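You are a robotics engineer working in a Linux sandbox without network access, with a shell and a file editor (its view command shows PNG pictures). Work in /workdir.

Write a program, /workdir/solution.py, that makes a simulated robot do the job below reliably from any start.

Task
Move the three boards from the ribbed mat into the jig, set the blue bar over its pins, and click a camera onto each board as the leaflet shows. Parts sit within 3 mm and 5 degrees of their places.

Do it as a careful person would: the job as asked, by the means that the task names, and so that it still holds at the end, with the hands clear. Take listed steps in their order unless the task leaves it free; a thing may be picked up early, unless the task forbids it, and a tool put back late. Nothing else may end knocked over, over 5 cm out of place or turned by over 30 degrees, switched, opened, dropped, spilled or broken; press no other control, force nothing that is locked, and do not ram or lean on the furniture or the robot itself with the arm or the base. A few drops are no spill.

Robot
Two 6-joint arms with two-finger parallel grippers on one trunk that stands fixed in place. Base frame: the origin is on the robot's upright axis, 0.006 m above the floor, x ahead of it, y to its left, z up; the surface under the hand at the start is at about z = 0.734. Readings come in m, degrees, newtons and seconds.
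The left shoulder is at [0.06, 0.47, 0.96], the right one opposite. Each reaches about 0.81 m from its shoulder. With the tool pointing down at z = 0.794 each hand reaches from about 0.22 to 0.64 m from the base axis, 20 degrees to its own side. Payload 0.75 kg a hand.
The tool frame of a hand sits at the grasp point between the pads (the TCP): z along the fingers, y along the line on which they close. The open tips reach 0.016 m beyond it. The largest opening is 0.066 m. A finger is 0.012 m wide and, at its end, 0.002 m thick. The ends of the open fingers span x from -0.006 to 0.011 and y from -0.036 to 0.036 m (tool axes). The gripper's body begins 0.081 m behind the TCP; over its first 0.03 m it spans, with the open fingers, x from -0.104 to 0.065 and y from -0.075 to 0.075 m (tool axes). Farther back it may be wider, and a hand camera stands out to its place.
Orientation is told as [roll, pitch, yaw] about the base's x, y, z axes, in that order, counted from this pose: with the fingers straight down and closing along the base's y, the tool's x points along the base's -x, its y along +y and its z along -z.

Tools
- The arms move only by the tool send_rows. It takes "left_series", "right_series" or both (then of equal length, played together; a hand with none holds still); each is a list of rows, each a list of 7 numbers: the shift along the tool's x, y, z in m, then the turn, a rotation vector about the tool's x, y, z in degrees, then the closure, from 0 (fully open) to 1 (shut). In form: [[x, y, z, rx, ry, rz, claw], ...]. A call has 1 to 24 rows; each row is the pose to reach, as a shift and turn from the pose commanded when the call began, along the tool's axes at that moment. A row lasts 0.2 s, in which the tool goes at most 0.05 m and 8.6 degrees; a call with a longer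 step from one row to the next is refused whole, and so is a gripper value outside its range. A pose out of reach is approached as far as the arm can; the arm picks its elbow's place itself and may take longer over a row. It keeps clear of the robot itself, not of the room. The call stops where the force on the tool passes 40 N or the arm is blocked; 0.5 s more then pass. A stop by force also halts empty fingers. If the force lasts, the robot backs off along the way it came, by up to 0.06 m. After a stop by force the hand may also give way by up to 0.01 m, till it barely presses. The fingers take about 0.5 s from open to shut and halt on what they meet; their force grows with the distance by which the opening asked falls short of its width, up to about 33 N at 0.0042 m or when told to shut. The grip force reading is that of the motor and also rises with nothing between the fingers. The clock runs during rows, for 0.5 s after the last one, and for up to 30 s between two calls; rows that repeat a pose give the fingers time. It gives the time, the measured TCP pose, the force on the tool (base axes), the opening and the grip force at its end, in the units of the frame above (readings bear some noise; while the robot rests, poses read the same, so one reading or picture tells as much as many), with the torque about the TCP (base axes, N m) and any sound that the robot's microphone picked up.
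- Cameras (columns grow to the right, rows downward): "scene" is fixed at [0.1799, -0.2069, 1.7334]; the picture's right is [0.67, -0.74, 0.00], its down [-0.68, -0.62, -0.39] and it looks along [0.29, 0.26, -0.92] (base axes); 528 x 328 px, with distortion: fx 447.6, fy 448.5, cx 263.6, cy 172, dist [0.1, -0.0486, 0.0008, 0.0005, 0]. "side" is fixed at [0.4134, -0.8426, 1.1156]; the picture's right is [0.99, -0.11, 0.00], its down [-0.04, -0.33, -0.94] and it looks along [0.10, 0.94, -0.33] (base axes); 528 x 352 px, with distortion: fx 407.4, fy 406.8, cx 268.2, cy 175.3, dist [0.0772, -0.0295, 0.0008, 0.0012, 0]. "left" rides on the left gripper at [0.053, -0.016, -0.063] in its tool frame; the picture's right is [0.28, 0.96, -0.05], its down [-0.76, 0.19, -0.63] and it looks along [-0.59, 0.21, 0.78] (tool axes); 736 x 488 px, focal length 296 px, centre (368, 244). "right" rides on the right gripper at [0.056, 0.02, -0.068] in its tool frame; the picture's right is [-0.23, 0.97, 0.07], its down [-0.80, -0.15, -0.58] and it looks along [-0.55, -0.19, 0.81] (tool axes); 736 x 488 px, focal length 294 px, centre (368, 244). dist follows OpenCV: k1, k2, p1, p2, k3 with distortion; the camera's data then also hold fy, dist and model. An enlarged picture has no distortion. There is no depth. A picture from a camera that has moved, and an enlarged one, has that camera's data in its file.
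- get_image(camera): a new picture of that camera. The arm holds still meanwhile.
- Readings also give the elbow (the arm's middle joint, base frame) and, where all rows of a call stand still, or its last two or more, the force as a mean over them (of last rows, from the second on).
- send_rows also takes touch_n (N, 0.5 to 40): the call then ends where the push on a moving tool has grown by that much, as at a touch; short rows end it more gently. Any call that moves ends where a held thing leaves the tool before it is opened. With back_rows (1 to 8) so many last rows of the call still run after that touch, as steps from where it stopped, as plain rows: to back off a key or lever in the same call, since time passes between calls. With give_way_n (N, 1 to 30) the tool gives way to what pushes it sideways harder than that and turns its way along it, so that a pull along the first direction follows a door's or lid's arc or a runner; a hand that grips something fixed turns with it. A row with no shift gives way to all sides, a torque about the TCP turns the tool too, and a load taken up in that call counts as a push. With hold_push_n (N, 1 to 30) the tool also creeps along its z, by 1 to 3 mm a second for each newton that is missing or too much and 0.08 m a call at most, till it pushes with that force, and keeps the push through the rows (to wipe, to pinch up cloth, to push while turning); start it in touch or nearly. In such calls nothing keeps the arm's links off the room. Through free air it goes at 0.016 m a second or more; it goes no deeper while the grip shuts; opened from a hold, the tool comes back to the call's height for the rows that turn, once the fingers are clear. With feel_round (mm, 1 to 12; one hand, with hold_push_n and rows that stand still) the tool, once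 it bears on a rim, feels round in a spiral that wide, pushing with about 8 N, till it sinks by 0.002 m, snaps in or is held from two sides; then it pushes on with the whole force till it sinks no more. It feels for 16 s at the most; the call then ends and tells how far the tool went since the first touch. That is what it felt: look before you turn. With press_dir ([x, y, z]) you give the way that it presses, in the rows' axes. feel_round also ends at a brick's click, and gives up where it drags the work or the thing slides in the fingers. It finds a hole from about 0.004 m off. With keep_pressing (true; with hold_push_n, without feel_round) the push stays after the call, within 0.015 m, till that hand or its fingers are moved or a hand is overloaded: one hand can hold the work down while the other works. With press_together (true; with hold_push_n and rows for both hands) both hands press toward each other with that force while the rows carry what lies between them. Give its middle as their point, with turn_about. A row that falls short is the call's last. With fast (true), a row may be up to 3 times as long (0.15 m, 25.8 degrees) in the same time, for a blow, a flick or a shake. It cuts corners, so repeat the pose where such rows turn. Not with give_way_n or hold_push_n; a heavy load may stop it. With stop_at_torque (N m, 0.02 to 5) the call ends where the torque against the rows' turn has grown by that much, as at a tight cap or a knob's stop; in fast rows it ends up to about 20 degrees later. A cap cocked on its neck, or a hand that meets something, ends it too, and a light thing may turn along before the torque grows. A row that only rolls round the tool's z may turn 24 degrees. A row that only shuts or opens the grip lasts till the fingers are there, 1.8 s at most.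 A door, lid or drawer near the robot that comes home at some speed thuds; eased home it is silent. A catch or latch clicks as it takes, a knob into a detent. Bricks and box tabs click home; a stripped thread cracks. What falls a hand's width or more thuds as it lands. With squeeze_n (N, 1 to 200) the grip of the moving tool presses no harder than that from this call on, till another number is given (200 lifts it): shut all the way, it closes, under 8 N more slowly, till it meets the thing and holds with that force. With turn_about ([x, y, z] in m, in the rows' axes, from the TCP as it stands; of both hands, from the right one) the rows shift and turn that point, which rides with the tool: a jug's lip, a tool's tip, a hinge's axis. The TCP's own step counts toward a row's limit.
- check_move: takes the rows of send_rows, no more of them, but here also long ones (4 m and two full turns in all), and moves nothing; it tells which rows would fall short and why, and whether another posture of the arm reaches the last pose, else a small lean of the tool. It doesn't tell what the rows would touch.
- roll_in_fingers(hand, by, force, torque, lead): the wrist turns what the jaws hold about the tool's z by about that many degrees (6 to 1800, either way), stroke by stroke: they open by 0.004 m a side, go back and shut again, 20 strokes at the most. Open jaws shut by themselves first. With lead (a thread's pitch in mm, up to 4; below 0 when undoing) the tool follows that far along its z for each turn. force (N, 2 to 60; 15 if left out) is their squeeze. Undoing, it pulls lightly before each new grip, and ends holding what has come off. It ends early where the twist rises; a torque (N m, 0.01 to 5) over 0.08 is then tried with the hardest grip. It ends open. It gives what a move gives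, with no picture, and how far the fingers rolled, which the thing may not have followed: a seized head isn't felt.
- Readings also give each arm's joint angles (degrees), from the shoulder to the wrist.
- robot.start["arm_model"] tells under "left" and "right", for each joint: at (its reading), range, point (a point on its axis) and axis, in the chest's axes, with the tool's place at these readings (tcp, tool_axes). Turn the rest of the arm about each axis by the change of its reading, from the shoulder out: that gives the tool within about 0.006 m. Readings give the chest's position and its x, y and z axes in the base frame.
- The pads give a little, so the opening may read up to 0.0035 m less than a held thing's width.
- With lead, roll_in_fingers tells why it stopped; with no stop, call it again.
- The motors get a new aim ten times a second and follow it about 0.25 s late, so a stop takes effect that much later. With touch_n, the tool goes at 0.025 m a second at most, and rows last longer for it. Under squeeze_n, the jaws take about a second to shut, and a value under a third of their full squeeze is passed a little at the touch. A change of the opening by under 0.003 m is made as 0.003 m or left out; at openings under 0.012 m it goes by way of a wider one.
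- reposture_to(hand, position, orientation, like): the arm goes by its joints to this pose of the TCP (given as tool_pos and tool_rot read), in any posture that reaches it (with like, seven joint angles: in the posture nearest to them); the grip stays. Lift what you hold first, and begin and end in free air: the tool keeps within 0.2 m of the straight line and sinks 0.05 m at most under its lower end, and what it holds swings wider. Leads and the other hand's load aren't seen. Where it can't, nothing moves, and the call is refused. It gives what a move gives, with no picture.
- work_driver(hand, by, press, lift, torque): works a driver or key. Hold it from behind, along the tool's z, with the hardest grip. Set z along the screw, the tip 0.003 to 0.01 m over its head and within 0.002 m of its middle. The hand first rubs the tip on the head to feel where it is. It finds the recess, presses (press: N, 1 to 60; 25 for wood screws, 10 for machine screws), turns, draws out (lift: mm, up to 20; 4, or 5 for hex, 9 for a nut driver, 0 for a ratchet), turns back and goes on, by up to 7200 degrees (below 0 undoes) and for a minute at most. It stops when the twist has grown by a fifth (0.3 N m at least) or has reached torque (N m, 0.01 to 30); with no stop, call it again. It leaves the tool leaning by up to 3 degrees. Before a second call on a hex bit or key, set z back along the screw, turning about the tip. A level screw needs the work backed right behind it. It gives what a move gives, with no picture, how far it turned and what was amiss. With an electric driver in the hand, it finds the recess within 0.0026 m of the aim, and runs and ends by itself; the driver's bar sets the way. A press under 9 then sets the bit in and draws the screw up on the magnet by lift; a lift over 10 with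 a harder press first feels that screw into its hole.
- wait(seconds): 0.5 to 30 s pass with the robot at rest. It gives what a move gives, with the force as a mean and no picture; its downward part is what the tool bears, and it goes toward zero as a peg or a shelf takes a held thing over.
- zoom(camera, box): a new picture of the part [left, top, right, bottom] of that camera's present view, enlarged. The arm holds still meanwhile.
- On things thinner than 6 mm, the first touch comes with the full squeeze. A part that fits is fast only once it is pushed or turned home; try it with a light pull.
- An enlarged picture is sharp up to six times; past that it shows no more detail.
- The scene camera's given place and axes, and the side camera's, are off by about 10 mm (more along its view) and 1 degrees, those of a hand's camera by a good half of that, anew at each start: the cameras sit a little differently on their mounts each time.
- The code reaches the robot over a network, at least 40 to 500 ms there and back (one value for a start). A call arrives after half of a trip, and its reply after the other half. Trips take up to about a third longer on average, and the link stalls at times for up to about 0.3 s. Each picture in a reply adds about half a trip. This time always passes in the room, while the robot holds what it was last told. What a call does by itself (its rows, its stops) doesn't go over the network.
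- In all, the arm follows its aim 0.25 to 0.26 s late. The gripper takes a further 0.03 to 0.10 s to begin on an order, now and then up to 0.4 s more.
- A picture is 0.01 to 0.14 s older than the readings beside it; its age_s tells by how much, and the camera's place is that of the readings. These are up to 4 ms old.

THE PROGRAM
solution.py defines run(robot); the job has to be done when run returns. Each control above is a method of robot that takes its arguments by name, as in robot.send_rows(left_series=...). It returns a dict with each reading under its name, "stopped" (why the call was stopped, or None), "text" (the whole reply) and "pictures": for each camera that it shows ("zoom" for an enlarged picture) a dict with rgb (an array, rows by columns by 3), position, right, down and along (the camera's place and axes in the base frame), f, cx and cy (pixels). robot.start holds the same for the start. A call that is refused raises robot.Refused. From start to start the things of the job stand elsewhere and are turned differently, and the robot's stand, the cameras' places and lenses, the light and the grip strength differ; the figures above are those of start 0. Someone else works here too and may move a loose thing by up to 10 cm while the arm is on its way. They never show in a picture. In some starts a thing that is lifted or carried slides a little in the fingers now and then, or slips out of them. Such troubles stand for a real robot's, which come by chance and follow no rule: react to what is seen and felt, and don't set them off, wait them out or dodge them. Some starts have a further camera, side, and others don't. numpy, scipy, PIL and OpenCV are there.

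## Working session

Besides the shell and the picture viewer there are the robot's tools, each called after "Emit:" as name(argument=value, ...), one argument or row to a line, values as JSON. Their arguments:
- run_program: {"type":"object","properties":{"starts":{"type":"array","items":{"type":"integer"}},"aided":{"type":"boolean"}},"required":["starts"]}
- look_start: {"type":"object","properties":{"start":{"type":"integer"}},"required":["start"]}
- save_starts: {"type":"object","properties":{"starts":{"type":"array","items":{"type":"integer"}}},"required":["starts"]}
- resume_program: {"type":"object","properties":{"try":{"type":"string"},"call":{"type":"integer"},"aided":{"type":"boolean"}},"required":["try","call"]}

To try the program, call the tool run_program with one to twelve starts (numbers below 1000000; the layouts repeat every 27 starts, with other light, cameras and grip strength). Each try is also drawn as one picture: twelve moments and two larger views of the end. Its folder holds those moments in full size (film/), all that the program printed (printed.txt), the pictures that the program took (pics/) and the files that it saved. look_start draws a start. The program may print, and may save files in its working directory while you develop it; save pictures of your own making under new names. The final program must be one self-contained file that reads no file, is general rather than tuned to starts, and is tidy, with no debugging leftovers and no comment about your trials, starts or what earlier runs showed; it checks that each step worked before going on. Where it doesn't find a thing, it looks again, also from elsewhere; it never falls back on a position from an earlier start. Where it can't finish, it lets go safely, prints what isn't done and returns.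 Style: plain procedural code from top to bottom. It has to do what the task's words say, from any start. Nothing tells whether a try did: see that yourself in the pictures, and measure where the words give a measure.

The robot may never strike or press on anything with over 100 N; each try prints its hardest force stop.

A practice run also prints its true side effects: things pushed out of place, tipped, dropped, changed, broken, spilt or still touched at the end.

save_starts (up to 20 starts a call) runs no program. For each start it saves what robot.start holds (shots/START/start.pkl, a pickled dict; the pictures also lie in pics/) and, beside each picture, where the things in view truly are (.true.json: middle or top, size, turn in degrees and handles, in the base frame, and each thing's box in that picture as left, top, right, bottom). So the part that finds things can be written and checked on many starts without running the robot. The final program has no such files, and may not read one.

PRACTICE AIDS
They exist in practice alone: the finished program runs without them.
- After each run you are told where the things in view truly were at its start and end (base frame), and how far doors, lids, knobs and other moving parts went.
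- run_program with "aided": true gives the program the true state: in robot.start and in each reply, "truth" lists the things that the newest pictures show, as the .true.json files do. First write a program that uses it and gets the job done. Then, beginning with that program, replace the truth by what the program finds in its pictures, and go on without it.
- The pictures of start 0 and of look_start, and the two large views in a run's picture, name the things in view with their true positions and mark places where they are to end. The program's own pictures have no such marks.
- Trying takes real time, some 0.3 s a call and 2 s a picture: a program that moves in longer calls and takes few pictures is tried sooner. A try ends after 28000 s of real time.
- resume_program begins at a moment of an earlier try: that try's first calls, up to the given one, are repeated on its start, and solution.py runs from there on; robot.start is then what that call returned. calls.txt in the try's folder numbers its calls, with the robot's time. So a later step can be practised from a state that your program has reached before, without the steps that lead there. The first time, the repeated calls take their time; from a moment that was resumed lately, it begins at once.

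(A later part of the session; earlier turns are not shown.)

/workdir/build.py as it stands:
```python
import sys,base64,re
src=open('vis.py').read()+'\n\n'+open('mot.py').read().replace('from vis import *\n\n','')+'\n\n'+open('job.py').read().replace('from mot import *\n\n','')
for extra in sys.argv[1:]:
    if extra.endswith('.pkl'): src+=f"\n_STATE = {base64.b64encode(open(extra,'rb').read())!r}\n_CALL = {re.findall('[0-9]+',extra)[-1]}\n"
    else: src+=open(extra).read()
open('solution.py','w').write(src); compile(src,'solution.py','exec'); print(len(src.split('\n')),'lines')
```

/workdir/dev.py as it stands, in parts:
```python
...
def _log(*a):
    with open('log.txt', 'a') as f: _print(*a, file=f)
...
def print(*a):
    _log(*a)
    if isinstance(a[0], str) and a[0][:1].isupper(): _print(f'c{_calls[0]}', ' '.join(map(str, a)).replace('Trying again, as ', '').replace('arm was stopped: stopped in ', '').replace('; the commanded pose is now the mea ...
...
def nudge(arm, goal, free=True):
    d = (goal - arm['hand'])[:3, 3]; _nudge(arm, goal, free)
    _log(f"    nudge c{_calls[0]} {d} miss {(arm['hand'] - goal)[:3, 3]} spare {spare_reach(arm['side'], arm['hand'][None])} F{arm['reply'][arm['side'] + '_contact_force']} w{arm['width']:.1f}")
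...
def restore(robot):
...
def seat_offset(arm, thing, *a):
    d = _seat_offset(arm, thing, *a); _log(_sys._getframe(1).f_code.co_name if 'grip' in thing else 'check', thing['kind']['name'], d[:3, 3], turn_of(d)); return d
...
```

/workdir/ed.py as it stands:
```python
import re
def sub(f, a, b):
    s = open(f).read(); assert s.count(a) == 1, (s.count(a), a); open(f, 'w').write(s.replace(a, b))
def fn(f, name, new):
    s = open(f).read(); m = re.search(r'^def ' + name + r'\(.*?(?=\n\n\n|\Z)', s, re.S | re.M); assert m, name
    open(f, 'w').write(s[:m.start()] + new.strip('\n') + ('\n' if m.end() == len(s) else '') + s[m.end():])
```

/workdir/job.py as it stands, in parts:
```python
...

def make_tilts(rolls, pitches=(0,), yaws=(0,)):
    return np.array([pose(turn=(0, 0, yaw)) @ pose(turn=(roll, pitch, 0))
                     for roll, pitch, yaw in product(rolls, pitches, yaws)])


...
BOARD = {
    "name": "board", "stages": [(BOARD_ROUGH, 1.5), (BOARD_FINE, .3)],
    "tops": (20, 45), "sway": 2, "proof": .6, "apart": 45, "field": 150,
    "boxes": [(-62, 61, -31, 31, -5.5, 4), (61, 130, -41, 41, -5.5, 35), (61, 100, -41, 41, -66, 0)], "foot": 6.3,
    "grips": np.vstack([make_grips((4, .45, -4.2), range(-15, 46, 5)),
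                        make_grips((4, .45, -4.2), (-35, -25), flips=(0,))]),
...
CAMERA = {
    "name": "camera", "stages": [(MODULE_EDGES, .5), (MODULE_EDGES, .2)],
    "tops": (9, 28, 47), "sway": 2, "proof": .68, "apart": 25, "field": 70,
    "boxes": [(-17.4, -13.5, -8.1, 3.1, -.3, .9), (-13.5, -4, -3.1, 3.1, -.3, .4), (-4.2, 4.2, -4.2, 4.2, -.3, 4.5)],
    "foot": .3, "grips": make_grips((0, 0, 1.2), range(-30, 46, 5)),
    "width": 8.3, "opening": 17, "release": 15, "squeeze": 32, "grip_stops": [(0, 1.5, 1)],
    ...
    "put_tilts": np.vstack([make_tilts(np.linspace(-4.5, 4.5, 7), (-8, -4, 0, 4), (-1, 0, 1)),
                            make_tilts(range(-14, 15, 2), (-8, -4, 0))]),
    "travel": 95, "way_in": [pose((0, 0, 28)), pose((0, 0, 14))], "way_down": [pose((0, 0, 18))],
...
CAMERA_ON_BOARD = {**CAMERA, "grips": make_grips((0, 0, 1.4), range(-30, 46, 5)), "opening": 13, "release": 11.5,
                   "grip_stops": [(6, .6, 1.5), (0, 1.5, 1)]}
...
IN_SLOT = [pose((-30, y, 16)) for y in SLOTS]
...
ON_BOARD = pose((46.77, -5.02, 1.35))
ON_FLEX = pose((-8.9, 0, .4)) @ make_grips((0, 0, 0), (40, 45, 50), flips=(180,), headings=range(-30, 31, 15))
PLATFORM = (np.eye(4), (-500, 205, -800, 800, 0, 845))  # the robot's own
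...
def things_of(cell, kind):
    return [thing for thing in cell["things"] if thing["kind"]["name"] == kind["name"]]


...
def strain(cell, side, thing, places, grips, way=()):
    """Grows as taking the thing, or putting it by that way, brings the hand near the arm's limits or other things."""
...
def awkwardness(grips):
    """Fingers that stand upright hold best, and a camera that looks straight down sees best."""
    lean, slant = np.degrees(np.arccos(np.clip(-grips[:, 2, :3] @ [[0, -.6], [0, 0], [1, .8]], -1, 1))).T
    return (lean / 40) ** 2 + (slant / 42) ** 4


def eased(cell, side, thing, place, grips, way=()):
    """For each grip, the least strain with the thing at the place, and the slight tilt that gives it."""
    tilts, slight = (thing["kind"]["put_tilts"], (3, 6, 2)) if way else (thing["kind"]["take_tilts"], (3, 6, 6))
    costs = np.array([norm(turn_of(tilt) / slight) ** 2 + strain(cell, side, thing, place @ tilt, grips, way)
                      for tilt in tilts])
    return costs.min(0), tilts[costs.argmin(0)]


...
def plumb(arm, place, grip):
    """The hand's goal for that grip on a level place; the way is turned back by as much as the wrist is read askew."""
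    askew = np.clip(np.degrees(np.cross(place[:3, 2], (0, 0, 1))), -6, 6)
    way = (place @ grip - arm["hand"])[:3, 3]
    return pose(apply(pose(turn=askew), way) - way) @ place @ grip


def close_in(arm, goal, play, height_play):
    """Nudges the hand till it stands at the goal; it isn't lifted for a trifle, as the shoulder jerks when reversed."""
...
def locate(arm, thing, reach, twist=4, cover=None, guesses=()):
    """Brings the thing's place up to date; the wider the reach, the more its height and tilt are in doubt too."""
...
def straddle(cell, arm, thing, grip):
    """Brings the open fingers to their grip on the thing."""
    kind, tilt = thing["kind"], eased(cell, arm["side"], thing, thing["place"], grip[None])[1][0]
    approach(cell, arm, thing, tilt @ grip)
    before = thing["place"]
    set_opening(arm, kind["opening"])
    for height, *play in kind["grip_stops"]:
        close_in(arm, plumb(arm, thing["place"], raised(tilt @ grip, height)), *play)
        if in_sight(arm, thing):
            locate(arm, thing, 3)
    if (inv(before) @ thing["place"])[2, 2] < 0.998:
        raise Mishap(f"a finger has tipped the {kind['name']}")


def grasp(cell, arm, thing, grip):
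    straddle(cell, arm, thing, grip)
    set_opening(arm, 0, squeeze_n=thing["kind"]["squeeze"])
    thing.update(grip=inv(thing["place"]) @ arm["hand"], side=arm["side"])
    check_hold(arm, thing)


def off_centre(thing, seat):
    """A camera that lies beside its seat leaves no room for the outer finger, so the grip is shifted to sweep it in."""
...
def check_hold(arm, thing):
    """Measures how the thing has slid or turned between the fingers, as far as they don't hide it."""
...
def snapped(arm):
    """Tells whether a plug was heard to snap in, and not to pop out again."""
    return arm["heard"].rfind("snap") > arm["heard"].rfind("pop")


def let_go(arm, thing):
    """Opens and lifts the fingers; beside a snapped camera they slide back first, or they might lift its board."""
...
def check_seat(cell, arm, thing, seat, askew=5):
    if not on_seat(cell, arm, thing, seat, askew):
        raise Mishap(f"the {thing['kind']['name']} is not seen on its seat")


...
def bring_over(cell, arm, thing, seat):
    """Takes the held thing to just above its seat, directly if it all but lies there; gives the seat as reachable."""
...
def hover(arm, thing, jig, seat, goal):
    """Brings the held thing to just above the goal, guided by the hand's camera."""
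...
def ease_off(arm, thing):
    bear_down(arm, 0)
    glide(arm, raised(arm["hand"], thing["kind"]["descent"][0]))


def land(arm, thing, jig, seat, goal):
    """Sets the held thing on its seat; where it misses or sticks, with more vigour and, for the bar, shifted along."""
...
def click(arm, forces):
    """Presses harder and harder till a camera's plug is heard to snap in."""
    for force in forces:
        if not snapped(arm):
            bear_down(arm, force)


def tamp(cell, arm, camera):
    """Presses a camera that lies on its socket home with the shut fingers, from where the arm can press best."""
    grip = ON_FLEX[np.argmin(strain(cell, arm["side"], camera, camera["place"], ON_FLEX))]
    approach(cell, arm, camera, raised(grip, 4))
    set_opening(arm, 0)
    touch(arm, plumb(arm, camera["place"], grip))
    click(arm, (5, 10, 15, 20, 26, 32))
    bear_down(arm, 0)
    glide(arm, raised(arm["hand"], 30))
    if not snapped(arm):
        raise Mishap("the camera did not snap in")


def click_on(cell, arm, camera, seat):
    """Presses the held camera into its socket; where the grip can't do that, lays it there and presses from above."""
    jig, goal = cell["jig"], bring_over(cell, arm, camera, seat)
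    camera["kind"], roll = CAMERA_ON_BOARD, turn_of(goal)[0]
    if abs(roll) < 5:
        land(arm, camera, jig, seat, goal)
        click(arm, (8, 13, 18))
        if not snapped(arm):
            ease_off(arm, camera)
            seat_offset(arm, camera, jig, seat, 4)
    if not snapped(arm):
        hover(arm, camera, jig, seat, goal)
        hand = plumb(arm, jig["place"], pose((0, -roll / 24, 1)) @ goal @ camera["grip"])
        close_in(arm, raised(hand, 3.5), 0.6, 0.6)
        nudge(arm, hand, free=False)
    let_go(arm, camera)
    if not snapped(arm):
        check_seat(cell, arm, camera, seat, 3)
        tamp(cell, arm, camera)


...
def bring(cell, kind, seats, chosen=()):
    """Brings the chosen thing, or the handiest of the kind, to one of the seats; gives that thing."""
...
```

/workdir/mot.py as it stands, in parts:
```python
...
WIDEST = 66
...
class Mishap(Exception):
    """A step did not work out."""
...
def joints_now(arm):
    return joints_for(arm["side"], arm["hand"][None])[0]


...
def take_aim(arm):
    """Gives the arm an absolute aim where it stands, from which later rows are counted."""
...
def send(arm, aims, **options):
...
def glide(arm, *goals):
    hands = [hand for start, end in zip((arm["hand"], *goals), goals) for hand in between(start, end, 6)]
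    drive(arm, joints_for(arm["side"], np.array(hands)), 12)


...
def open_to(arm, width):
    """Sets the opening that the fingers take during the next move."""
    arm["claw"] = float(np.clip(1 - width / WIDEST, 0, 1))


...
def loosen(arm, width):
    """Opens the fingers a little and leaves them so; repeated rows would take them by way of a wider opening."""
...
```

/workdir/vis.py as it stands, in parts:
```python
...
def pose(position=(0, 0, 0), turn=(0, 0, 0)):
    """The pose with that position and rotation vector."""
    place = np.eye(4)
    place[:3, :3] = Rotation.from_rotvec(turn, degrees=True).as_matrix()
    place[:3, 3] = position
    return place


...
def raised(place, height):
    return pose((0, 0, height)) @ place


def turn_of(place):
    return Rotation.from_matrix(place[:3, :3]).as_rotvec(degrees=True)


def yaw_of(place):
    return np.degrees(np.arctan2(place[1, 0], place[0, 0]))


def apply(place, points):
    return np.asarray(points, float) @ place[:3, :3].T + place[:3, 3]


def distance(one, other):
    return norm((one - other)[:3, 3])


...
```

Emit:
resume_program(
  try="105_start213",
  call=367,
)

```text
start 213: the program ran to its end; ended at 1177 s after 395 calls; force stops 0; side effects: none; picture: runs/107_start213/film.png
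truly, at the start (base frame, m): terminal board middle [0.527, 0.359, 0.752], turned 95.0 degrees; terminal board middle [0.563, 0.25, 0.752], turned 99.0 degrees; terminal board middle [0.544, 0.154, 0.752], turned -71.0 degrees; hold-down bar middle [0.38, -0.06, 0.741], turned -93.0 degrees; scanner camera module middle [0.461, -0.276, 0.75], turned -137.0 degrees; scanner camera module middle [0.422, -0.308, 0.75], turned -141.0 degrees; scanner camera module middle [0.495, -0.311, 0.75], turned 38.0 degrees; scanner camera module middle [0.456, -0.347, 0.75], turned -153.0 degrees; second receipt printer middle [0.468, 0.236, 0.757], turned to -12.9 degrees (shut 0.0, open 40.0); module rest middle [0.459, -0.31, 0.74], turned -138.0 degrees; first receipt printer middle [0.431, 0.351, 0.757], turned to -12.9 degrees (shut 0.0, open 40.0); third receipt printer middle [0.633, 0.184, 0.764], turned to 0.0 degrees (shut 0.0, open 40.0); ribbed foam mat middle [0.584, 0.256, 0.739], turned -86.0 degrees
truly, at the end (base frame, m): terminal board middle [0.569, -0.08, 0.756], turned -86.0 degrees; terminal board middle [0.575, -0.172, 0.756], turned -86.0 degrees; terminal board middle [0.561, 0.012, 0.756], turned -85.0 degrees; hold-down bar middle [0.52, -0.083, 0.766], turned -85.0 degrees; scanner camera module middle [0.461, -0.276, 0.75], turned -137.0 degrees; scanner camera module middle [0.422, -0.308, 0.75], turned -141.0 degrees; scanner camera module middle [0.495, -0.311, 0.75], turned 38.0 degrees; scanner camera module middle [0.6, 0.009, 0.761], turned -100.0 degrees; third receipt printer middle [0.654, 0.025, 0.768], turned to -0.0 degrees (shut 0.0, open 40.0); first receipt printer middle [0.663, -0.075, 0.768], turned to -0.0 degrees (shut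 0.0, open 40.0); second receipt printer middle [0.67, -0.166, 0.768], turned to -0.0 degrees (shut 0.0, open 40.0); ribbed foam mat middle [0.586, 0.256, 0.739], turned -86.0 degrees; camera leaflet middle [0.831, -0.102, 0.865], turned -84.0 degrees; carton of card readers middle [0.812, 0.242, 0.815], turned -53.0 degrees; carton of shield cans middle [0.81, 0.245, 0.76], turned -48.0 degrees; module rest middle [0.459, -0.31, 0.74], turned -138.0 degrees
truly, parts that move: second receipt printer turns from 0 (shut) to 40 (open) degrees: -12.9 at the start, -85 to 0.5 on the way, -0 at the end; first receipt printer turns from 0 (shut) to 40 (open) degrees: -12.9 at the start, -85 to -0 on the way, -0 at the end; third receipt printer turns from 0 (shut) to 40 (open) degrees: 0 at the start, -85 to 0 on the way, -0 at the end
real 331 cpu 30
```

```bash
cd /workdir && grep -v "^  #" runs/107_start213/log.txt | grep -v nudge | cut -c1-170
```

```text
check camera [-0.2 -0.5  1. ] [-0.2  0.2 -6.4]
check camera [-0.3 -0.7  0.7] [-0.2 -0.4 -6.4]
poke 0 yaw -6.4 corner [-0.9 -0.2  1.8] -1.61
poke 1 yaw -6.5 corner [-0.9 -0.2  1.8] -1.61
poke 2 yaw -6.5 corner [-0.9 -0.1  1.8] -1.61
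poke 3 yaw -6.5 corner [-0.8 -0.2  1.8] -1.61
poke 4 yaw -6.5 corner [0.3 0.3 3. ] -1.76
poke 5 yaw -6.5 corner [0.3 0.3 3.1] -1.76
poke 6 yaw -6.6 corner [0.3 0.3 3. ] -1.76
poke 7 yaw -6.5 corner [0.1 0.9 2.2] -0.95
poke 8 yaw -6.4 corner [0.1 0.9 2.2] -0.94
poke 9 yaw -6.5 corner [0.1 0.9 2.2] -0.94
poke 10 yaw -6.4 corner [0.1 0.9 2.2] -0.94
poke 11 yaw -6.4 corner [0.2 1.5 2.6] -0.41
poke 12 yaw -6.4 corner [0.2 1.5 2.6] -0.41
poke 13 yaw -6.3 corner [0.4 1.5 2.8] -0.41
poke 14 yaw -6.2 corner [0.4 1.5 2.8] -0.41
poke 15 yaw -6.4 corner [-0.5  1.2  2.4] -0.61
check camera [-0.2 -0.5  0.9] [-0.1  0.3 -6.5]
check camera [-0.3 -0.6  0.7] [-0.1 -0.2 -6.4]
poke 0 yaw -16.4 corner [-0.6  0.5  1.9] -0.9
poke 1 yaw -16.4 corner [-0.6  0.5  1.9] -0.9
poke 2 yaw -16.5 corner [-0.5  0.   2. ] -1.37
poke 3 yaw -16.6 corner [-0.5  0.   2. ] -1.37
poke 4 yaw -16.5 corner [-0.2 -0.3  2.3] -1.61
poke 5 yaw -16.4 corner [0.3 1.2 2.5] -0.36
poke 6 yaw -16.3 corner [0.3 1.2 2.5] -0.36
poke 7 yaw -16.5 corner [0.3 1.2 2.5] -0.38
poke 8 yaw -16.5 corner [0.3 1.2 2.5] -0.38
poke 9 yaw -16.4 corner [0.4 1.2 2.4] -0.39
poke 10 yaw -16.5 corner [0.4 1.2 2.4] -0.38
poke 11 yaw -16.5 corner [0.4 1.2 2.4] -0.38
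poke 12 yaw -16.5 corner [0.4 1.2 2.4] -0.38
poke 13 yaw -16.4 corner [-2.   1.   1.3] -0.06
poke 14 yaw -16.2 corner [-2.   1.   1.4] -0.05
poke 15 yaw -16.1 corner [-2.   1.   1.4] -0.05
check camera [-0.3 -0.2  1.4] [ 0.  -0.4 -6. ]
check camera [-0.2 -0.1  1.1] [-0.3 -0.6 -6. ]
poke 0 yaw -6.0 corner [-0.1 -0.4  2.5] -1.22
poke 1 yaw -5.9 corner [-0.1 -0.4  2.5] -1.22
poke 2 yaw -5.9 corner [-0.1 -0.7  2.6] -1.56
poke 3 yaw -5.9 corner [-0.1 -0.7  2.5] -1.56
poke 4 yaw -5.9 corner [-0.1 -0.7  2.5] -1.56
poke 5 yaw -5.9 corner [-0.9  0.5  1.1] -0.3
poke 6 yaw -5.9 corner [-1.   0.5  1.2] -0.3
poke 7 yaw -5.8 corner [-0.9  0.5  1.2] -0.31
poke 8 yaw -5.9 corner [-0.9  0.5  1.3] -0.31
poke 9 yaw -5.9 corner [-0.9  0.5  1.3] -0.31
poke 10 yaw -5.9 corner [-0.8  0.6  1.3] -0.24
poke 11 yaw -6.3 corner [-0.8  0.8  1.3] 0.0
poke 12 yaw -6.1 corner [-0.8  0.8  1.4] 0.04
poke 13 yaw -6.1 corner [-0.8  0.8  1.4] 0.04
poke 14 yaw -6.1 corner [-0.8  0.8  1.4] 0.04
poke 15 yaw -6.2 corner [-0.8  0.8  1.3] -0.06
check camera [-0.2 -0.4  1. ] [-0.   0.3 -6.3]
check camera [-0.2 -0.5  0.8] [-0.2 -0.3 -6.3]
poke 0 yaw 5.7 corner [-0.5 -1.1  1.9] -2.31
poke 1 yaw 5.8 corner [-0.5 -1.1  1.9] -2.31
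poke 2 yaw 5.8 corner [-0.5 -1.1  1.9] -2.31
poke 3 yaw 5.7 corner [-0.8 -0.8  0.4] -1.83
poke 4 yaw 5.8 corner [-0.8 -0.8  0.4] -1.83
poke 5 yaw 5.7 corner [-0.7 -0.8  0.4] -1.83
poke 6 yaw 5.8 corner [-0.7 -0.8  0.4] -1.83
poke 7 yaw -3.0 corner [ 0.1 -1.6  1.9] -4.5
poke 8 yaw -3.0 corner [ 0.1 -1.6  1.9] -4.37
poke 9 yaw -3.0 corner [ 0.1 -1.6  1.9] -4.37
poke 10 yaw -3.0 corner [ 0.1 -1.6  1.9] -4.38
poke 11 yaw -3.0 corner [-1.  -0.7 -0.4] -2.85
poke 12 yaw -3.0 corner [-1.  -0.7 -0.4] -2.85
poke 13 yaw -3.2 corner [-1.  -0.4 -0.3] -2.48
poke 14 yaw -3.2 corner [-1.1 -0.4 -0.3] -2.48
poke 15 yaw -3.2 corner [-1.1 -0.4 -0.3] -2.48
check camera [-0.3 -2.1  0.7] [  0.1   0.4 -15.2]
check camera [-0.4 -2.2  0.6] [ -0.3  -0.3 -15.3]
poke 0 yaw -15.3 corner [-0.7  0.2  2.1] -3.08
poke 1 yaw -15.3 corner [-0.7  0.2  2.1] -3.08
poke 2 yaw -15.2 corner [-0.2 -0.6  2.7] -4.21
poke 3 yaw -15.2 corner [-0.2 -0.6  2.7] -4.21
poke 4 yaw -15.2 corner [-0.8  1.9  1.2] -1.28
poke 5 yaw -15.2 corner [-0.2  1.4  1.7] -2.02
poke 6 yaw -15.2 corner [-0.2  1.4  1.8] -2.02
poke 7 yaw -15.2 corner [-0.2  1.4  1.8] -2.02
poke 8 yaw -15.2 corner [-0.2  1.4  1.8] -2.02
poke 9 yaw -15.2 corner [-0.2  1.4  1.8] -2.02
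poke 10 yaw -16.2 corner [-0.5  2.   1. ] -1.21
poke 11 yaw -16.2 corner [-0.1  1.8  1.6] -1.51
poke 12 yaw -16.2 corner [-0.   1.8  1.6] -1.62
poke 13 yaw -16.3 corner [-0.3  1.8  0.9] -1.45
poke 14 yaw -16.2 corner [-0.3  1.8  0.9] -1.45
poke 15 yaw -16.2 corner [-0.3  1.8  0.5] -1.35
check camera [-0.1 -1.5  0.8] [  0.    0.3 -15.1]
check camera [-0.2 -1.6  0.6] [ -0.3  -0.3 -15.1]
poke 0 yaw -20.1 corner [-0.5  0.7  2.1] -2.04
poke 1 yaw -20.1 corner [-0.5  0.7  2.1] -2.04
poke 2 yaw -20.1 corner [-0.5  0.7  2.1] -2.04
poke 3 yaw -20.0 corner [-0.5  0.7  2.1] -2.04
poke 4 yaw -20.0 corner [-1.2  1.3  0.7] -1.26
poke 5 yaw -20.1 corner [-1.2  1.3  0.7] -1.24
poke 6 yaw -20.0 corner [-1.1  1.3  0.7] -1.34
poke 7 yaw -20.0 corner [-1.1  1.3  0.7] -1.34
poke 8 yaw -20.0 corner [-1.1  1.3  0.7] -1.34
poke 9 yaw -20.0 corner [-1.2  1.3  0.7] -1.32
poke 10 yaw -20.1 corner [-1.2  1.3  0.7] -1.23
poke 11 yaw -20.1 corner [-1.2  1.3  0.7] -1.23
poke 12 yaw -20.1 corner [-1.2  1.3  0.7] -1.23
poke 13 yaw -20.1 corner [-1.2  1.3  0.7] -1.23
poke 14 yaw -20.0 corner [-1.2  1.3  0.7] -1.35
poke 15 yaw -20.0 corner [-1.4  1.5  0.7] -1.06
check camera [-0.2 -1.4  0.7] [  0.2   0.1 -14.9]
check camera [-0.3 -1.6  0.6] [ -0.2  -0.2 -15.1]
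poke 0 yaw -15.1 corner [-1.  -0.5  1. ] -2.96
poke 1 yaw -15.1 corner [-1.1 -0.5  1. ] -2.87
poke 2 yaw -15.1 corner [-0.8  1.2  0.9] -1.2
poke 3 yaw -15.1 corner [-0.8  1.2  0.9] -1.21
poke 4 yaw -15.1 corner [-0.8  1.2  0.9] -1.21
poke 5 yaw -15.0 corner [-0.5  1.2  1.2] -1.34
poke 6 yaw -15.0 corner [-0.5  1.2  1.2] -1.34
poke 7 yaw -15.0 corner [-0.5  1.2  1.2] -1.34
poke 8 yaw -15.0 corner [-0.5  1.2  1.2] -1.34
poke 9 yaw -15.1 corner [-1.2  1.4  0.7] -0.97
poke 10 yaw -15.1 corner [-1.5  1.4  0.9] -0.78
poke 11 yaw -15.1 corner [-1.5  1.4  0.9] -0.78
poke 12 yaw -15.1 corner [-1.5  1.3  0.9] -0.87
poke 13 yaw -15.1 corner [-1.5  1.3  0.9] -0.87
poke 14 yaw -15.1 corner [-1.5  1.3  0.9] -0.87
poke 15 yaw -15.2 corner [-1.5  1.3  0.8] -1.05
check camera [-0.2 -1.4  0.8] [  0.    0.6 -15. ]
```

```bash
cd /workdir; cp mot_105.py mot.py
cat > x_poke.py <<'E'


def _run(robot):
    cell = restore(robot)
    camera = next(t for t in cell["things"] if "grip" in t); arm = cell["arms"][camera["side"]]; jig = cell["jig"]
    board = next(b for b in things_of(cell, BOARD) if distance(b["seat"], IN_SLOT[0]) < 9)
    seat = board["seat"] @ ON_BOARD
    camera["kind"] = CAMERA_ON_BOARD; camera.pop("grip"); open_to(arm, WIDEST); take_aim(arm)
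    locate(arm, jig, 32); check_seat(cell, arm, camera, seat, 20)
    for target in (0, 8, 0, -10, 0, 5, 0):
        grips = camera["kind"]["grips"]
        grip = grips[np.argmin(awkwardness(grips) + eased(cell, arm["side"], camera, camera["place"], grips)[0])]
        way = np.sign(yaw_of(inv(jig["place"] @ seat) @ camera["place"]) - target)
        straddle(cell, arm, camera, pose((1, -1.3 * way, .8)) @ grip)
        off = seat_offset(arm, camera, jig, seat, 8)
        width = 12.3
        for i in range(16):
            yaw = yaw_of(inv(jig["place"] @ seat) @ camera["place"]) - target
            g = inv(camera["place"]) @ arm["hand"]
            _log(f"poke {i} yaw {yaw:.1f} asked {width:.2f} w {arm['width']:.1f} corner", min((apply(g, (x, 0, 0)) for x in (-5, 5)), key=lambda p: p[2]), (inv(jig["place"] @ seat) @ arm["hand"])[1, 3].round(2))
            width -= np.clip(0.15 * abs(yaw), .4, 1)
            if way * yaw < 1.2 or width < 8.4: break
            open_to(arm, width); send(arm, [arm["aim"]])
            locate(arm, camera, 2)
        loosen(arm, arm["width"] + 4.2)
        glide(arm, raised(arm["hand"], 30))
        check_seat(cell, arm, camera, seat, 20)
E
python build.py dev.py keep/105_start213/state367.pkl x_poke.py
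```

```text
1696 lines
```

Emit:
resume_program(
  try="105_start213",
  call=367,
)

```text
start 213: the program ran to its end; ended at 1086 s after 214 calls; force stops 0; side effects: none; picture: runs/108_start213/film.png
truly, at the start (base frame, m): terminal board middle [0.527, 0.359, 0.752], turned 95.0 degrees; terminal board middle [0.563, 0.25, 0.752], turned 99.0 degrees; terminal board middle [0.544, 0.154, 0.752], turned -71.0 degrees; hold-down bar middle [0.38, -0.06, 0.741], turned -93.0 degrees; scanner camera module middle [0.461, -0.276, 0.75], turned -137.0 degrees; scanner camera module middle [0.422, -0.308, 0.75], turned -141.0 degrees; scanner camera module middle [0.495, -0.311, 0.75], turned 38.0 degrees; scanner camera module middle [0.456, -0.347, 0.75], turned -153.0 degrees; second receipt printer middle [0.468, 0.236, 0.757], turned to -12.9 degrees (shut 0.0, open 40.0); module rest middle [0.459, -0.31, 0.74], turned -138.0 degrees; first receipt printer middle [0.431, 0.351, 0.757], turned to -12.9 degrees (shut 0.0, open 40.0); third receipt printer middle [0.633, 0.184, 0.764], turned to 0.0 degrees (shut 0.0, open 40.0); ribbed foam mat middle [0.584, 0.256, 0.739], turned -86.0 degrees
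truly, at the end (base frame, m): terminal board middle [0.569, -0.08, 0.756], turned -86.0 degrees; terminal board middle [0.575, -0.172, 0.756], turned -86.0 degrees; terminal board middle [0.561, 0.012, 0.756], turned -85.0 degrees; hold-down bar middle [0.52, -0.083, 0.766], turned -85.0 degrees; scanner camera module middle [0.461, -0.276, 0.75], turned -137.0 degrees; scanner camera module middle [0.422, -0.308, 0.75], turned -141.0 degrees; scanner camera module middle [0.495, -0.311, 0.75], turned 38.0 degrees; scanner camera module middle [0.601, 0.008, 0.761], turned -87.0 degrees; third receipt printer middle [0.654, 0.025, 0.768], turned to 0.0 degrees (shut 0.0, open 40.0); first receipt printer middle [0.663, -0.075, 0.768], turned to -0.0 degrees (shut 0.0, open 40.0); second receipt printer middle [0.67, -0.166, 0.768], turned to -0.0 degrees (shut 0.0, open 40.0); ribbed foam mat middle [0.586, 0.256, 0.739], turned -86.0 degrees; camera leaflet middle [0.831, -0.102, 0.865], turned -84.0 degrees; carton of card readers middle [0.812, 0.242, 0.815], turned -53.0 degrees; carton of shield cans middle [0.81, 0.245, 0.76], turned -48.0 degrees; module rest middle [0.459, -0.31, 0.74], turned -138.0 degrees
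truly, parts that move: second receipt printer turns from 0 (shut) to 40 (open) degrees: -12.9 at the start, -12.9 to -0 on the way, -0 at the end; first receipt printer turns from 0 (shut) to 40 (open) degrees: -12.9 at the start, -12.9 to -0 on the way, -0 at the end; third receipt printer turns from 0 (shut) to 40 (open) degrees: 0 at the start, 0 to 0 on the way, 0 at the end
real 219 cpu 20
```

```bash
cd /workdir && grep -v "^  #" runs/108_start213/log.txt | grep -v nudge | cut -c1-170
```

```text
check camera [-0.2 -0.4  1. ] [-0.3  0.2 -6.4]
check camera [-0.3 -0.6  0.7] [-0.2 -0.2 -6.4]
poke 0 yaw -6.4 asked 12.30 w 12.9 corner [0.8 1.2 2. ] -0.46
poke 1 yaw -4.9 asked 11.33 w 10.8 corner [0.5 0.4 1.3] -1.18
poke 2 yaw -4.8 asked 10.60 w 10.8 corner [0.5 0.4 1.3] -1.18
poke 3 yaw -0.2 asked 9.88 w 10.4 corner [ 0.3 -0.1  1.3] -1.12
    loosen c396 moved [-0.9 -0.5 -0.1] F[-3.0, 3.7, 2.7] w14.3 g0.0
check camera [-0.1  0.5  0.8] [-0.2  0.3  3.7]
check camera [-0.2  0.4  0.6] [-0.1 -0.1  3.8]
poke 0 yaw -4.2 asked 12.30 w 12.9 corner [1.  0.1 2.9] 0.18
poke 1 yaw -4.1 asked 11.67 w 12.9 corner [1.  0.1 2.8] 0.18
poke 2 yaw 0.9 asked 11.05 w 10.8 corner [ 0.3 -0.4  1.1] 0.38
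    loosen c424 moved [-0.3 -2.3 -0.5] F[1.7, -2.0, 0.6] w14.6 g0.1
check camera [-0.1  0.7  0.9] [-0.   0.2  6.2]
check camera [-0.2  0.4  0.5] [-0.1  0.3  5.6]
poke 0 yaw 5.6 asked 12.30 w 12.5 corner [ 1.1 -1.8  4.2] -1.36
poke 1 yaw 5.4 asked 11.46 w 11.6 corner [ 1.  -1.1  3.1] -0.87
poke 2 yaw 5.4 asked 10.64 w 11.6 corner [ 1.  -1.1  3.1] -0.87
poke 3 yaw 0.2 asked 9.83 w 10.1 corner [ 0.4 -0.7  2.7] -1.23
    loosen c460 moved [-0.2  0.6 -0.6] F[-4.0, 4.3, 2.2] w14.1 g0.2
check camera [ 0.  -0.2  1.1] [-0.1  0.2  0.1]
check camera [ 0.  -0.3  0.6] [-0.3  0.1  0.1]
poke 0 yaw 10.1 asked 12.30 w 12.7 corner [ 0.6 -0.7  1.8] -1.27
poke 1 yaw 8.0 asked 11.30 w 11.8 corner [ 0.7 -1.5  2.6] -2.22
poke 2 yaw 6.5 asked 10.30 w 10.4 corner [ 0.1 -0.2  1.1] -1.12
poke 3 yaw 6.6 asked 9.33 w 10.4 corner [ 0.1 -0.3  1.1] -1.12
    loosen c490 moved [ 0.2 -1.2  0.4] F[-1.8, 1.1, 0.9] w14.4 g0.0
check camera [ 0.1 -0.8  0.8] [-0.1  0.3 -3.5]
check camera [ 0.  -0.6  0.6] [-0.3 -0.3 -4.1]
poke 0 yaw -4.1 asked 12.30 w 13.1 corner [0.7 0.8 3. ] -0.6
poke 1 yaw -4.0 asked 11.69 w 13.1 corner [0.7 0.8 2.9] -0.6
poke 2 yaw 5.2 asked 11.09 w 11.0 corner [0.2 0.1 1. ] 0.21
    loosen c521 moved [ 0.3 -2.6  1.8] F[0.1, 0.2, 0.9] w15.0 g0.0
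check camera [-0.2  0.9  1.1] [0.  0.1 5.4]
check camera [-0.3  0.9  1.1] [-0.1 -0.4  5.4]
poke 0 yaw 0.4 asked 12.30 w 13.1 corner [ 0.4 -1.7  2.1] -0.96
    loosen c550 moved [-0.7 -1.2 -0.2] F[-0.4, 1.9, 1.5] w16.9 g0.1
check camera [-0.2  0.7  0.7] [-0.2  0.7  5.1]
check camera [-0.3  0.6  0.5] [-0.2  0.2  5.2]
poke 0 yaw 5.2 asked 12.30 w 12.9 corner [ 0.4 -1.5  2.5] -1.06
poke 1 yaw 5.2 asked 11.52 w 12.9 corner [ 0.4 -1.5  2.5] -1.06
poke 2 yaw -1.8 asked 10.74 w 10.8 corner [ 1.1 -1.1  3. ] -1.84
    loosen c577 moved [-0.1  0.5 -0. ] F[-0.4, 0.8, 1.6] w14.8 g0.1
check camera [-0.1 -0.3  0.8] [-0.2  0.3 -1.8]
```

```bash
cd /workdir
cat > x_air.py <<'E'


def _run(robot):
    cell = restore(robot)
    camera = next(t for t in cell["things"] if "grip" in t); arm = cell["arms"][camera["side"]]; jig = cell["jig"]
    open_to(arm, 13); take_aim(arm)
    glide(arm, raised(arm["hand"], 20)); glide(arm, raised(arm["hand"], -15)); nudge(arm, raised(arm["hand"], -5))
    def go(label, width, rows, **o):
        h, q, t = arm["hand"], joints_now(arm), arm["reply"]["time"]
        open_to(arm, width); send(arm, [arm["aim"]] * rows, **o)
        _log(label, width, rows, f"w {arm['width']:.1f} t {arm['reply']['time'] - t:.1f}", (arm["hand"] - h)[:3, 3], " ".join(f"{x:.2f}" for x in joints_now(arm) - q))
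    for w, r in (13, 1), (13, 6), (13, 6), (9, 1), (13.2, 1), (9, 1), (13.2, 1), (30, 3), (13, 3), (13, 6), (11, 1), (10, 1), (0, 3), (13, 3):
        go("air", w, r)
    _log(arm["reply"]["text"][:900])
E
python build.py dev.py keep/105_start213/state367.pkl x_air.py
```

```text
1683 lines
```

Emit:
resume_program(
  try="105_start213",
  call=367,
)

```text
start 213: the program ran to its end; ended at 822 s after 19 calls; force stops 0; side effects: none; picture: runs/109_start213/film.png
truly, at the start (base frame, m): terminal board middle [0.527, 0.359, 0.752], turned 95.0 degrees; terminal board middle [0.563, 0.25, 0.752], turned 99.0 degrees; terminal board middle [0.544, 0.154, 0.752], turned -71.0 degrees; hold-down bar middle [0.38, -0.06, 0.741], turned -93.0 degrees; scanner camera module middle [0.461, -0.276, 0.75], turned -137.0 degrees; scanner camera module middle [0.422, -0.308, 0.75], turned -141.0 degrees; scanner camera module middle [0.495, -0.311, 0.75], turned 38.0 degrees; scanner camera module middle [0.456, -0.347, 0.75], turned -153.0 degrees; second receipt printer middle [0.468, 0.236, 0.757], turned to -12.9 degrees (shut 0.0, open 40.0); module rest middle [0.459, -0.31, 0.74], turned -138.0 degrees; first receipt printer middle [0.431, 0.351, 0.757], turned to -12.9 degrees (shut 0.0, open 40.0); third receipt printer middle [0.633, 0.184, 0.764], turned to 0.0 degrees (shut 0.0, open 40.0); ribbed foam mat middle [0.584, 0.256, 0.739], turned -86.0 degrees
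truly, at the end (base frame, m): terminal board middle [0.569, -0.08, 0.756], turned -86.0 degrees; terminal board middle [0.575, -0.172, 0.756], turned -86.0 degrees; terminal board middle [0.561, 0.012, 0.756], turned -85.0 degrees; hold-down bar middle [0.52, -0.083, 0.766], turned -85.0 degrees; scanner camera module middle [0.461, -0.276, 0.75], turned -137.0 degrees; scanner camera module middle [0.422, -0.308, 0.75], turned -141.0 degrees; scanner camera module middle [0.495, -0.311, 0.75], turned 38.0 degrees; scanner camera module middle [0.6, 0.008, 0.761], turned -92.0 degrees; third receipt printer middle [0.654, 0.025, 0.768], turned to -0.0 degrees (shut 0.0, open 40.0); first receipt printer middle [0.663, -0.075, 0.768], turned to -0.0 degrees (shut 0.0, open 40.0); second receipt printer middle [0.67, -0.166, 0.768], turned to -0.0 degrees (shut 0.0, open 40.0); ribbed foam mat middle [0.586, 0.256, 0.739], turned -86.0 degrees; camera leaflet middle [0.831, -0.102, 0.865], turned -84.0 degrees; carton of card readers middle [0.812, 0.242, 0.815], turned -53.0 degrees; carton of shield cans middle [0.81, 0.245, 0.76], turned -48.0 degrees; module rest middle [0.459, -0.31, 0.74], turned -138.0 degrees
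truly, parts that move: second receipt printer turns from 0 (shut) to 40 (open) degrees: -12.9 at the start, -12.9 to -0 on the way, -0 at the end; first receipt printer turns from 0 (shut) to 40 (open) degrees: -12.9 at the start, -12.9 to -0 on the way, -0 at the end; third receipt printer turns from 0 (shut) to 40 (open) degrees: 0 at the start, 0 to 0 on the way, -0 at the end
real 13 cpu 0
```

```bash
cd /workdir && grep -v "^  #" runs/109_start213/log.txt | cut -c1-170
```

```text
    nudge c372 [ 0.  0. -5.] miss [ 0.  -0.5  0.8] spare [10.9] F[0.4, -0.4, 1.7] w12.9
air 13 1 w 12.9 t 0.8 [0. 0. 0.] 0.00 0.00 0.00 0.00 0.00 0.00
air 13 6 w 12.9 t 1.8 [0. 0. 0.] 0.00 0.00 0.00 0.00 0.00 0.00
air 13 6 w 12.9 t 1.7 [0. 0. 0.] 0.00 0.00 0.00 0.00 0.00 0.00
air 9 1 w 9.9 t 1.3 [-0.6  0.9 -2.4] 0.01 0.17 -0.04 -0.24 0.19 0.21
air 13.2 1 w 12.9 t 0.8 [ 0.1 -0.2  0.1] -0.01 -0.02 0.09 0.19 -0.15 -0.15
air 9 1 w 9.9 t 1.3 [ 0.1 -0.1  0.1] 0.00 0.03 -0.09 -0.04 0.04 0.06
air 13.2 1 w 12.9 t 0.8 [ 0.1 -0.1  0.1] -0.02 0.03 -0.03 0.16 0.01 -0.10
air 30 3 w 29.8 t 1.3 [-0.3  1.3 -0.7] 0.02 -0.03 0.10 -0.05 0.24 -0.01
air 13 3 w 12.9 t 1.4 [ 0.5 -1.5  0.6] 0.02 0.06 -0.18 -0.17 -0.33 0.19
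air 13 6 w 12.9 t 1.8 [0. 0. 0.] 0.00 0.00 0.00 0.00 0.00 0.00
air 11 1 w 10.4 t 1.3 [-0.6  1.4 -1.1] 0.01 -0.00 0.05 -0.20 0.38 0.07
air 10 1 w 10.4 t 0.8 [0. 0. 0.] 0.00 0.00 0.00 0.00 0.00 0.00
air 0 3 w 0.0 t 1.6 [ 0.  -1.5  0.3] -0.01 -0.01 0.03 -0.04 -0.40 0.01
air 13 3 w 12.9 t 1.4 [-0.2  0.7 -0.3] -0.03 0.07 -0.15 0.01 0.37 -0.00
time: 821.5
left_tool_pos: [0.5883, 0.0212, 0.7858]
left_tool_rot: [19.6, 40.2, -161.3]
left_contact_force: [-2.2, 2.4, 0.3]
left_mean force: [-1.38, 1.74, 0.61]
left_moment: [-0.03, -0.05, 0.0]
left_width: 0.0129
left_grasp_force: 0.1
left_joint angles: [47.3, 64.6, 0.0, 46.0, -41.2, 39.4, -95.8]
left_elbow: [0.2611, 0.252, 1.0349]
right_tool_pos: [0.3031, -0.5175, 0.9675]
right_tool_rot: [0.1, -0.4, -0.3]
right_contact_force: [1.3, 0.7, -0.9]
right_mean force: [0.98, 0.21, -0.86]
right_moment: [-0.05, -0.07, -0.03]
right_width: 0.0154
right_grasp_force: 0.0
right_joint angles: [-11.1, -18.3, 0.0, 127.0, 0.2, 71.0, -10.9]
right_elbow: [0.0229, -0.4629, 1.2639]
left joints allow a turn about the tool's z of: [80.0, -270.0]
chest position: [0.0002, -0.0001, 0.9598]
chest axes: [[1.0, 0.0, 0.0], [0.0, 1.0, 0.0], [0.0, 0.0, 1.0]]
```

```bash
cd /workdir; python - <<'E'
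from ed import *
sub('job.py','''    """Brings the open fingers to their grip on the thing."""''','''    """Brings the open fingers to the grip on the thing; gives that grip as it was tilted for the sake of reach."""''')
sub('job.py','''        raise Mishap(f"a finger has tipped the {kind['name']}")
''','''        raise Mishap(f"a finger has tipped the {kind['name']}")
    return tilt @ grip
''')
sub('job.py','''    thing.update(grip=inv(thing["place"]) @ arm["hand"], side=arm["side"])
    check_hold(arm, thing)
''','''    thing.update(grip=inv(thing["place"]) @ arm["hand"], side=arm["side"])
    if snapped(arm):
        raise Mishap("the camera snapped in under the closing fingers")
    check_hold(arm, thing)
''')
sub('job.py','''def make_tilts(rolls, pitches=(0,), yaws=(0,)):
    return np.array([pose(turn=(0, 0, yaw)) @ pose(turn=(roll, pitch, 0))
''','''def make_tilts(rolls, pitches=(0,), yaws=(0,), pivot=0):
    return np.array([pose((pivot, 0, 0), (0, 0, yaw)) @ pose((-pivot, 0, 0), (roll, pitch, 0))
''')
sub('job.py','''make_tilts(range(-14, 15, 2), (-8, -4, 0))]),''','''make_tilts(range(-6, 7, 3), (-8, -4, 0), (-13, -9, 9, 13), pivot=-4)]),''')
fn('job.py','eased','''def eased(cell, side, thing, place, grips, way=()):
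    """For each grip, the least strain with the thing at the place, and the slight tilt that gives it."""
    tilts, slight = (thing["kind"]["put_tilts"], (3, 6, 5)) if way else (thing["kind"]["take_tilts"], (3, 6, 6))
    costs = np.array([norm(turn_of(tilt) / slight) ** 2 + strain(cell, side, thing, place @ tilt, grips, way)
                      for tilt in tilts])
    return costs.min(0), tilts[costs.argmin(0)]
''')
sub('job.py','''def tamp(cell, arm, camera):''','''def pat(cell, arm, camera, seat):
    """Pats the head of a camera from both sides till it lies straight; the arm trembles, so one pat seldom does."""
    grips = pose((1, 0, .8)) @ camera["kind"]["grips"]
    costs = awkwardness(grips) + eased(cell, arm["side"], camera, camera["place"], grips)[0]
    grip = straddle(cell, arm, camera, grips[costs.argmin()])
    yaw = yaw_of(seat_offset(arm, camera, cell["jig"], seat, 8))
    goal = camera["place"] @ grip
    for count in range(1, 13):
        goal = pose(GUIDE[0] * np.radians(yaw) / min(count, 3) * camera["place"][:3, 1]) @ goal
        close_in(arm, goal, 0.8, 0.8)
        for width in 9.5, 14:
            open_to(arm, width)
            send(arm, [arm["aim"]])
        open_to(arm, arm["width"])
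        locate(arm, camera, 3, 15)
        yaw = yaw_of(inv(cell["jig"]["place"] @ seat) @ camera["place"])
        print("pat", round(yaw, 1), arm["width"])
        if abs(yaw) < 2 or snapped(arm):
            break
    glide(arm, raised(arm["hand"], 30))


def straighten(cell, arm, camera, seat):
    """Makes sure that a loose camera lies straight on its socket, which centres it at one point only."""
    for _ in range(4):
        check_seat(cell, arm, camera, seat, 20)
        offset = inv(cell["jig"]["place"] @ seat) @ camera["place"]
        if norm((apply(offset, GUIDE) - GUIDE)[:2]) > 1.5 or snapped(arm):
            break
        if norm(turn_of(offset)) < 2.5:
            return
        pat(cell, arm, camera, seat)
    raise Mishap("the camera does not lie straight on its socket")


def tamp(cell, arm, camera):''')
fn('job.py','click_on','''def click_on(cell, arm, camera, seat):
    """Presses the held camera into its socket; where the grip can't do that, lays it there and presses from above."""
    jig, goal = cell["jig"], bring_over(cell, arm, camera, seat)
    camera["kind"] = CAMERA_ON_BOARD
    if abs(yaw_of(inv(seat) @ goal)) < 5:
        land(arm, camera, jig, seat, goal)
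        click(arm, (8, 13, 18))
        if not snapped(arm):
            ease_off(arm, camera)
            seat_offset(arm, camera, jig, seat, 4)
    if not snapped(arm):
        hover(arm, camera, jig, seat, goal)
        hand = plumb(arm, jig["place"], raised(goal, 1) @ camera["grip"])
        close_in(arm, raised(hand, 3.5), 0.6, 0.6)
        nudge(arm, hand, free=False)
    let_go(arm, camera)
    if not snapped(arm):
        straighten(cell, arm, camera, seat)
        tamp(cell, arm, camera)
''')
sub('job.py','''ON_FLEX = pose(''','''GUIDE = np.array([-6.6, 0, 0])  # the point about which a loose camera turns on its socket
ON_FLEX = pose(''')
E
cat > x_lay.py <<'E'


def tamp(*a): raise Mishap("no tamp")
def _run(robot):
    cell = restore(robot)
    for a in cell["arms"].values(): take_aim(a)
    camera = next(t for t in cell["things"] if "grip" in t); arm = cell["arms"][camera["side"]]; jig = cell["jig"]
    n = sum("seat" in t for t in things_of(cell, CAMERA))
    board = next(b for b in things_of(cell, BOARD) if distance(b["seat"], IN_SLOT[n]) < 9)
    global TRIES
    TRIES = 8
    bring(cell, CAMERA, [board["seat"] @ ON_BOARD], [camera])
E
python build.py dev.py keep/105_start213/state336.pkl x_lay.py
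```

```text
1720 lines
```

Emit:
resume_program(
  try="105_start213",
  call=336,
)

```text
start 213: the program ran to its end; ended at 1943 s after 696 calls; force stops 0; side effects: none; picture: runs/110_start213/film.png
truly, at the start (base frame, m): terminal board middle [0.527, 0.359, 0.752], turned 95.0 degrees; terminal board middle [0.563, 0.25, 0.752], turned 99.0 degrees; terminal board middle [0.544, 0.154, 0.752], turned -71.0 degrees; hold-down bar middle [0.38, -0.06, 0.741], turned -93.0 degrees; scanner camera module middle [0.461, -0.276, 0.75], turned -137.0 degrees; scanner camera module middle [0.422, -0.308, 0.75], turned -141.0 degrees; scanner camera module middle [0.495, -0.311, 0.75], turned 38.0 degrees; scanner camera module middle [0.456, -0.347, 0.75], turned -153.0 degrees; second receipt printer middle [0.468, 0.236, 0.757], turned to -12.9 degrees (shut 0.0, open 40.0); module rest middle [0.459, -0.31, 0.74], turned -138.0 degrees; first receipt printer middle [0.431, 0.351, 0.757], turned to -12.9 degrees (shut 0.0, open 40.0); third receipt printer middle [0.633, 0.184, 0.764], turned to 0.0 degrees (shut 0.0, open 40.0); ribbed foam mat middle [0.584, 0.256, 0.739], turned -86.0 degrees
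truly, at the end (base frame, m): terminal board middle [0.569, -0.08, 0.756], turned -86.0 degrees; terminal board middle [0.575, -0.172, 0.756], turned -86.0 degrees; terminal board middle [0.562, 0.012, 0.756], turned -85.0 degrees; hold-down bar middle [0.52, -0.083, 0.766], turned -85.0 degrees; scanner camera module middle [0.461, -0.276, 0.75], turned -137.0 degrees; scanner camera module middle [0.422, -0.308, 0.75], turned -141.0 degrees; scanner camera module middle [0.495, -0.311, 0.75], turned 38.0 degrees; scanner camera module middle [0.602, 0.008, 0.761], turned -85.0 degrees; third receipt printer middle [0.655, 0.025, 0.768], turned to -0.0 degrees (shut 0.0, open 40.0); first receipt printer middle [0.663, -0.075, 0.768], turned to -0.0 degrees (shut 0.0, open 40.0); second receipt printer middle [0.67, -0.166, 0.768], turned to -0.0 degrees (shut 0.0, open 40.0); ribbed foam mat middle [0.586, 0.256, 0.739], turned -86.0 degrees; camera leaflet middle [0.831, -0.102, 0.865], turned -84.0 degrees; carton of card readers middle [0.812, 0.242, 0.815], turned -53.0 degrees; carton of shield cans middle [0.81, 0.245, 0.76], turned -48.0 degrees; module rest middle [0.459, -0.31, 0.74], turned -138.0 degrees
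truly, parts that move: second receipt printer turns from 0 (shut) to 40 (open) degrees: -12.9 at the start, -85 to 0.5 on the way, -0 at the end; first receipt printer turns from 0 (shut) to 40 (open) degrees: -12.9 at the start, -85 to -0 on the way, -0 at the end; third receipt printer turns from 0 (shut) to 40 (open) degrees: 0 at the start, -85 to 0 on the way, -0 at the end
c407 no tamp
c542 the hand did not get to its goal
c821 the camera is not seen on its seat
c912 the camera was not seen where it was expected
c1032 no tamp
bring
    checkpoint(cell, kind['name']); return _bring(cell, kind, *a)
                                           ~~~~~~^^^^^^^^^^^^^^^^
  File "solution.py", line 1466, in bring
    raise Mishap(f"no {kind['name']} could be put in its place")
<run_path>.Mishap: no camera could be put in its place

real 972 cpu 91
```

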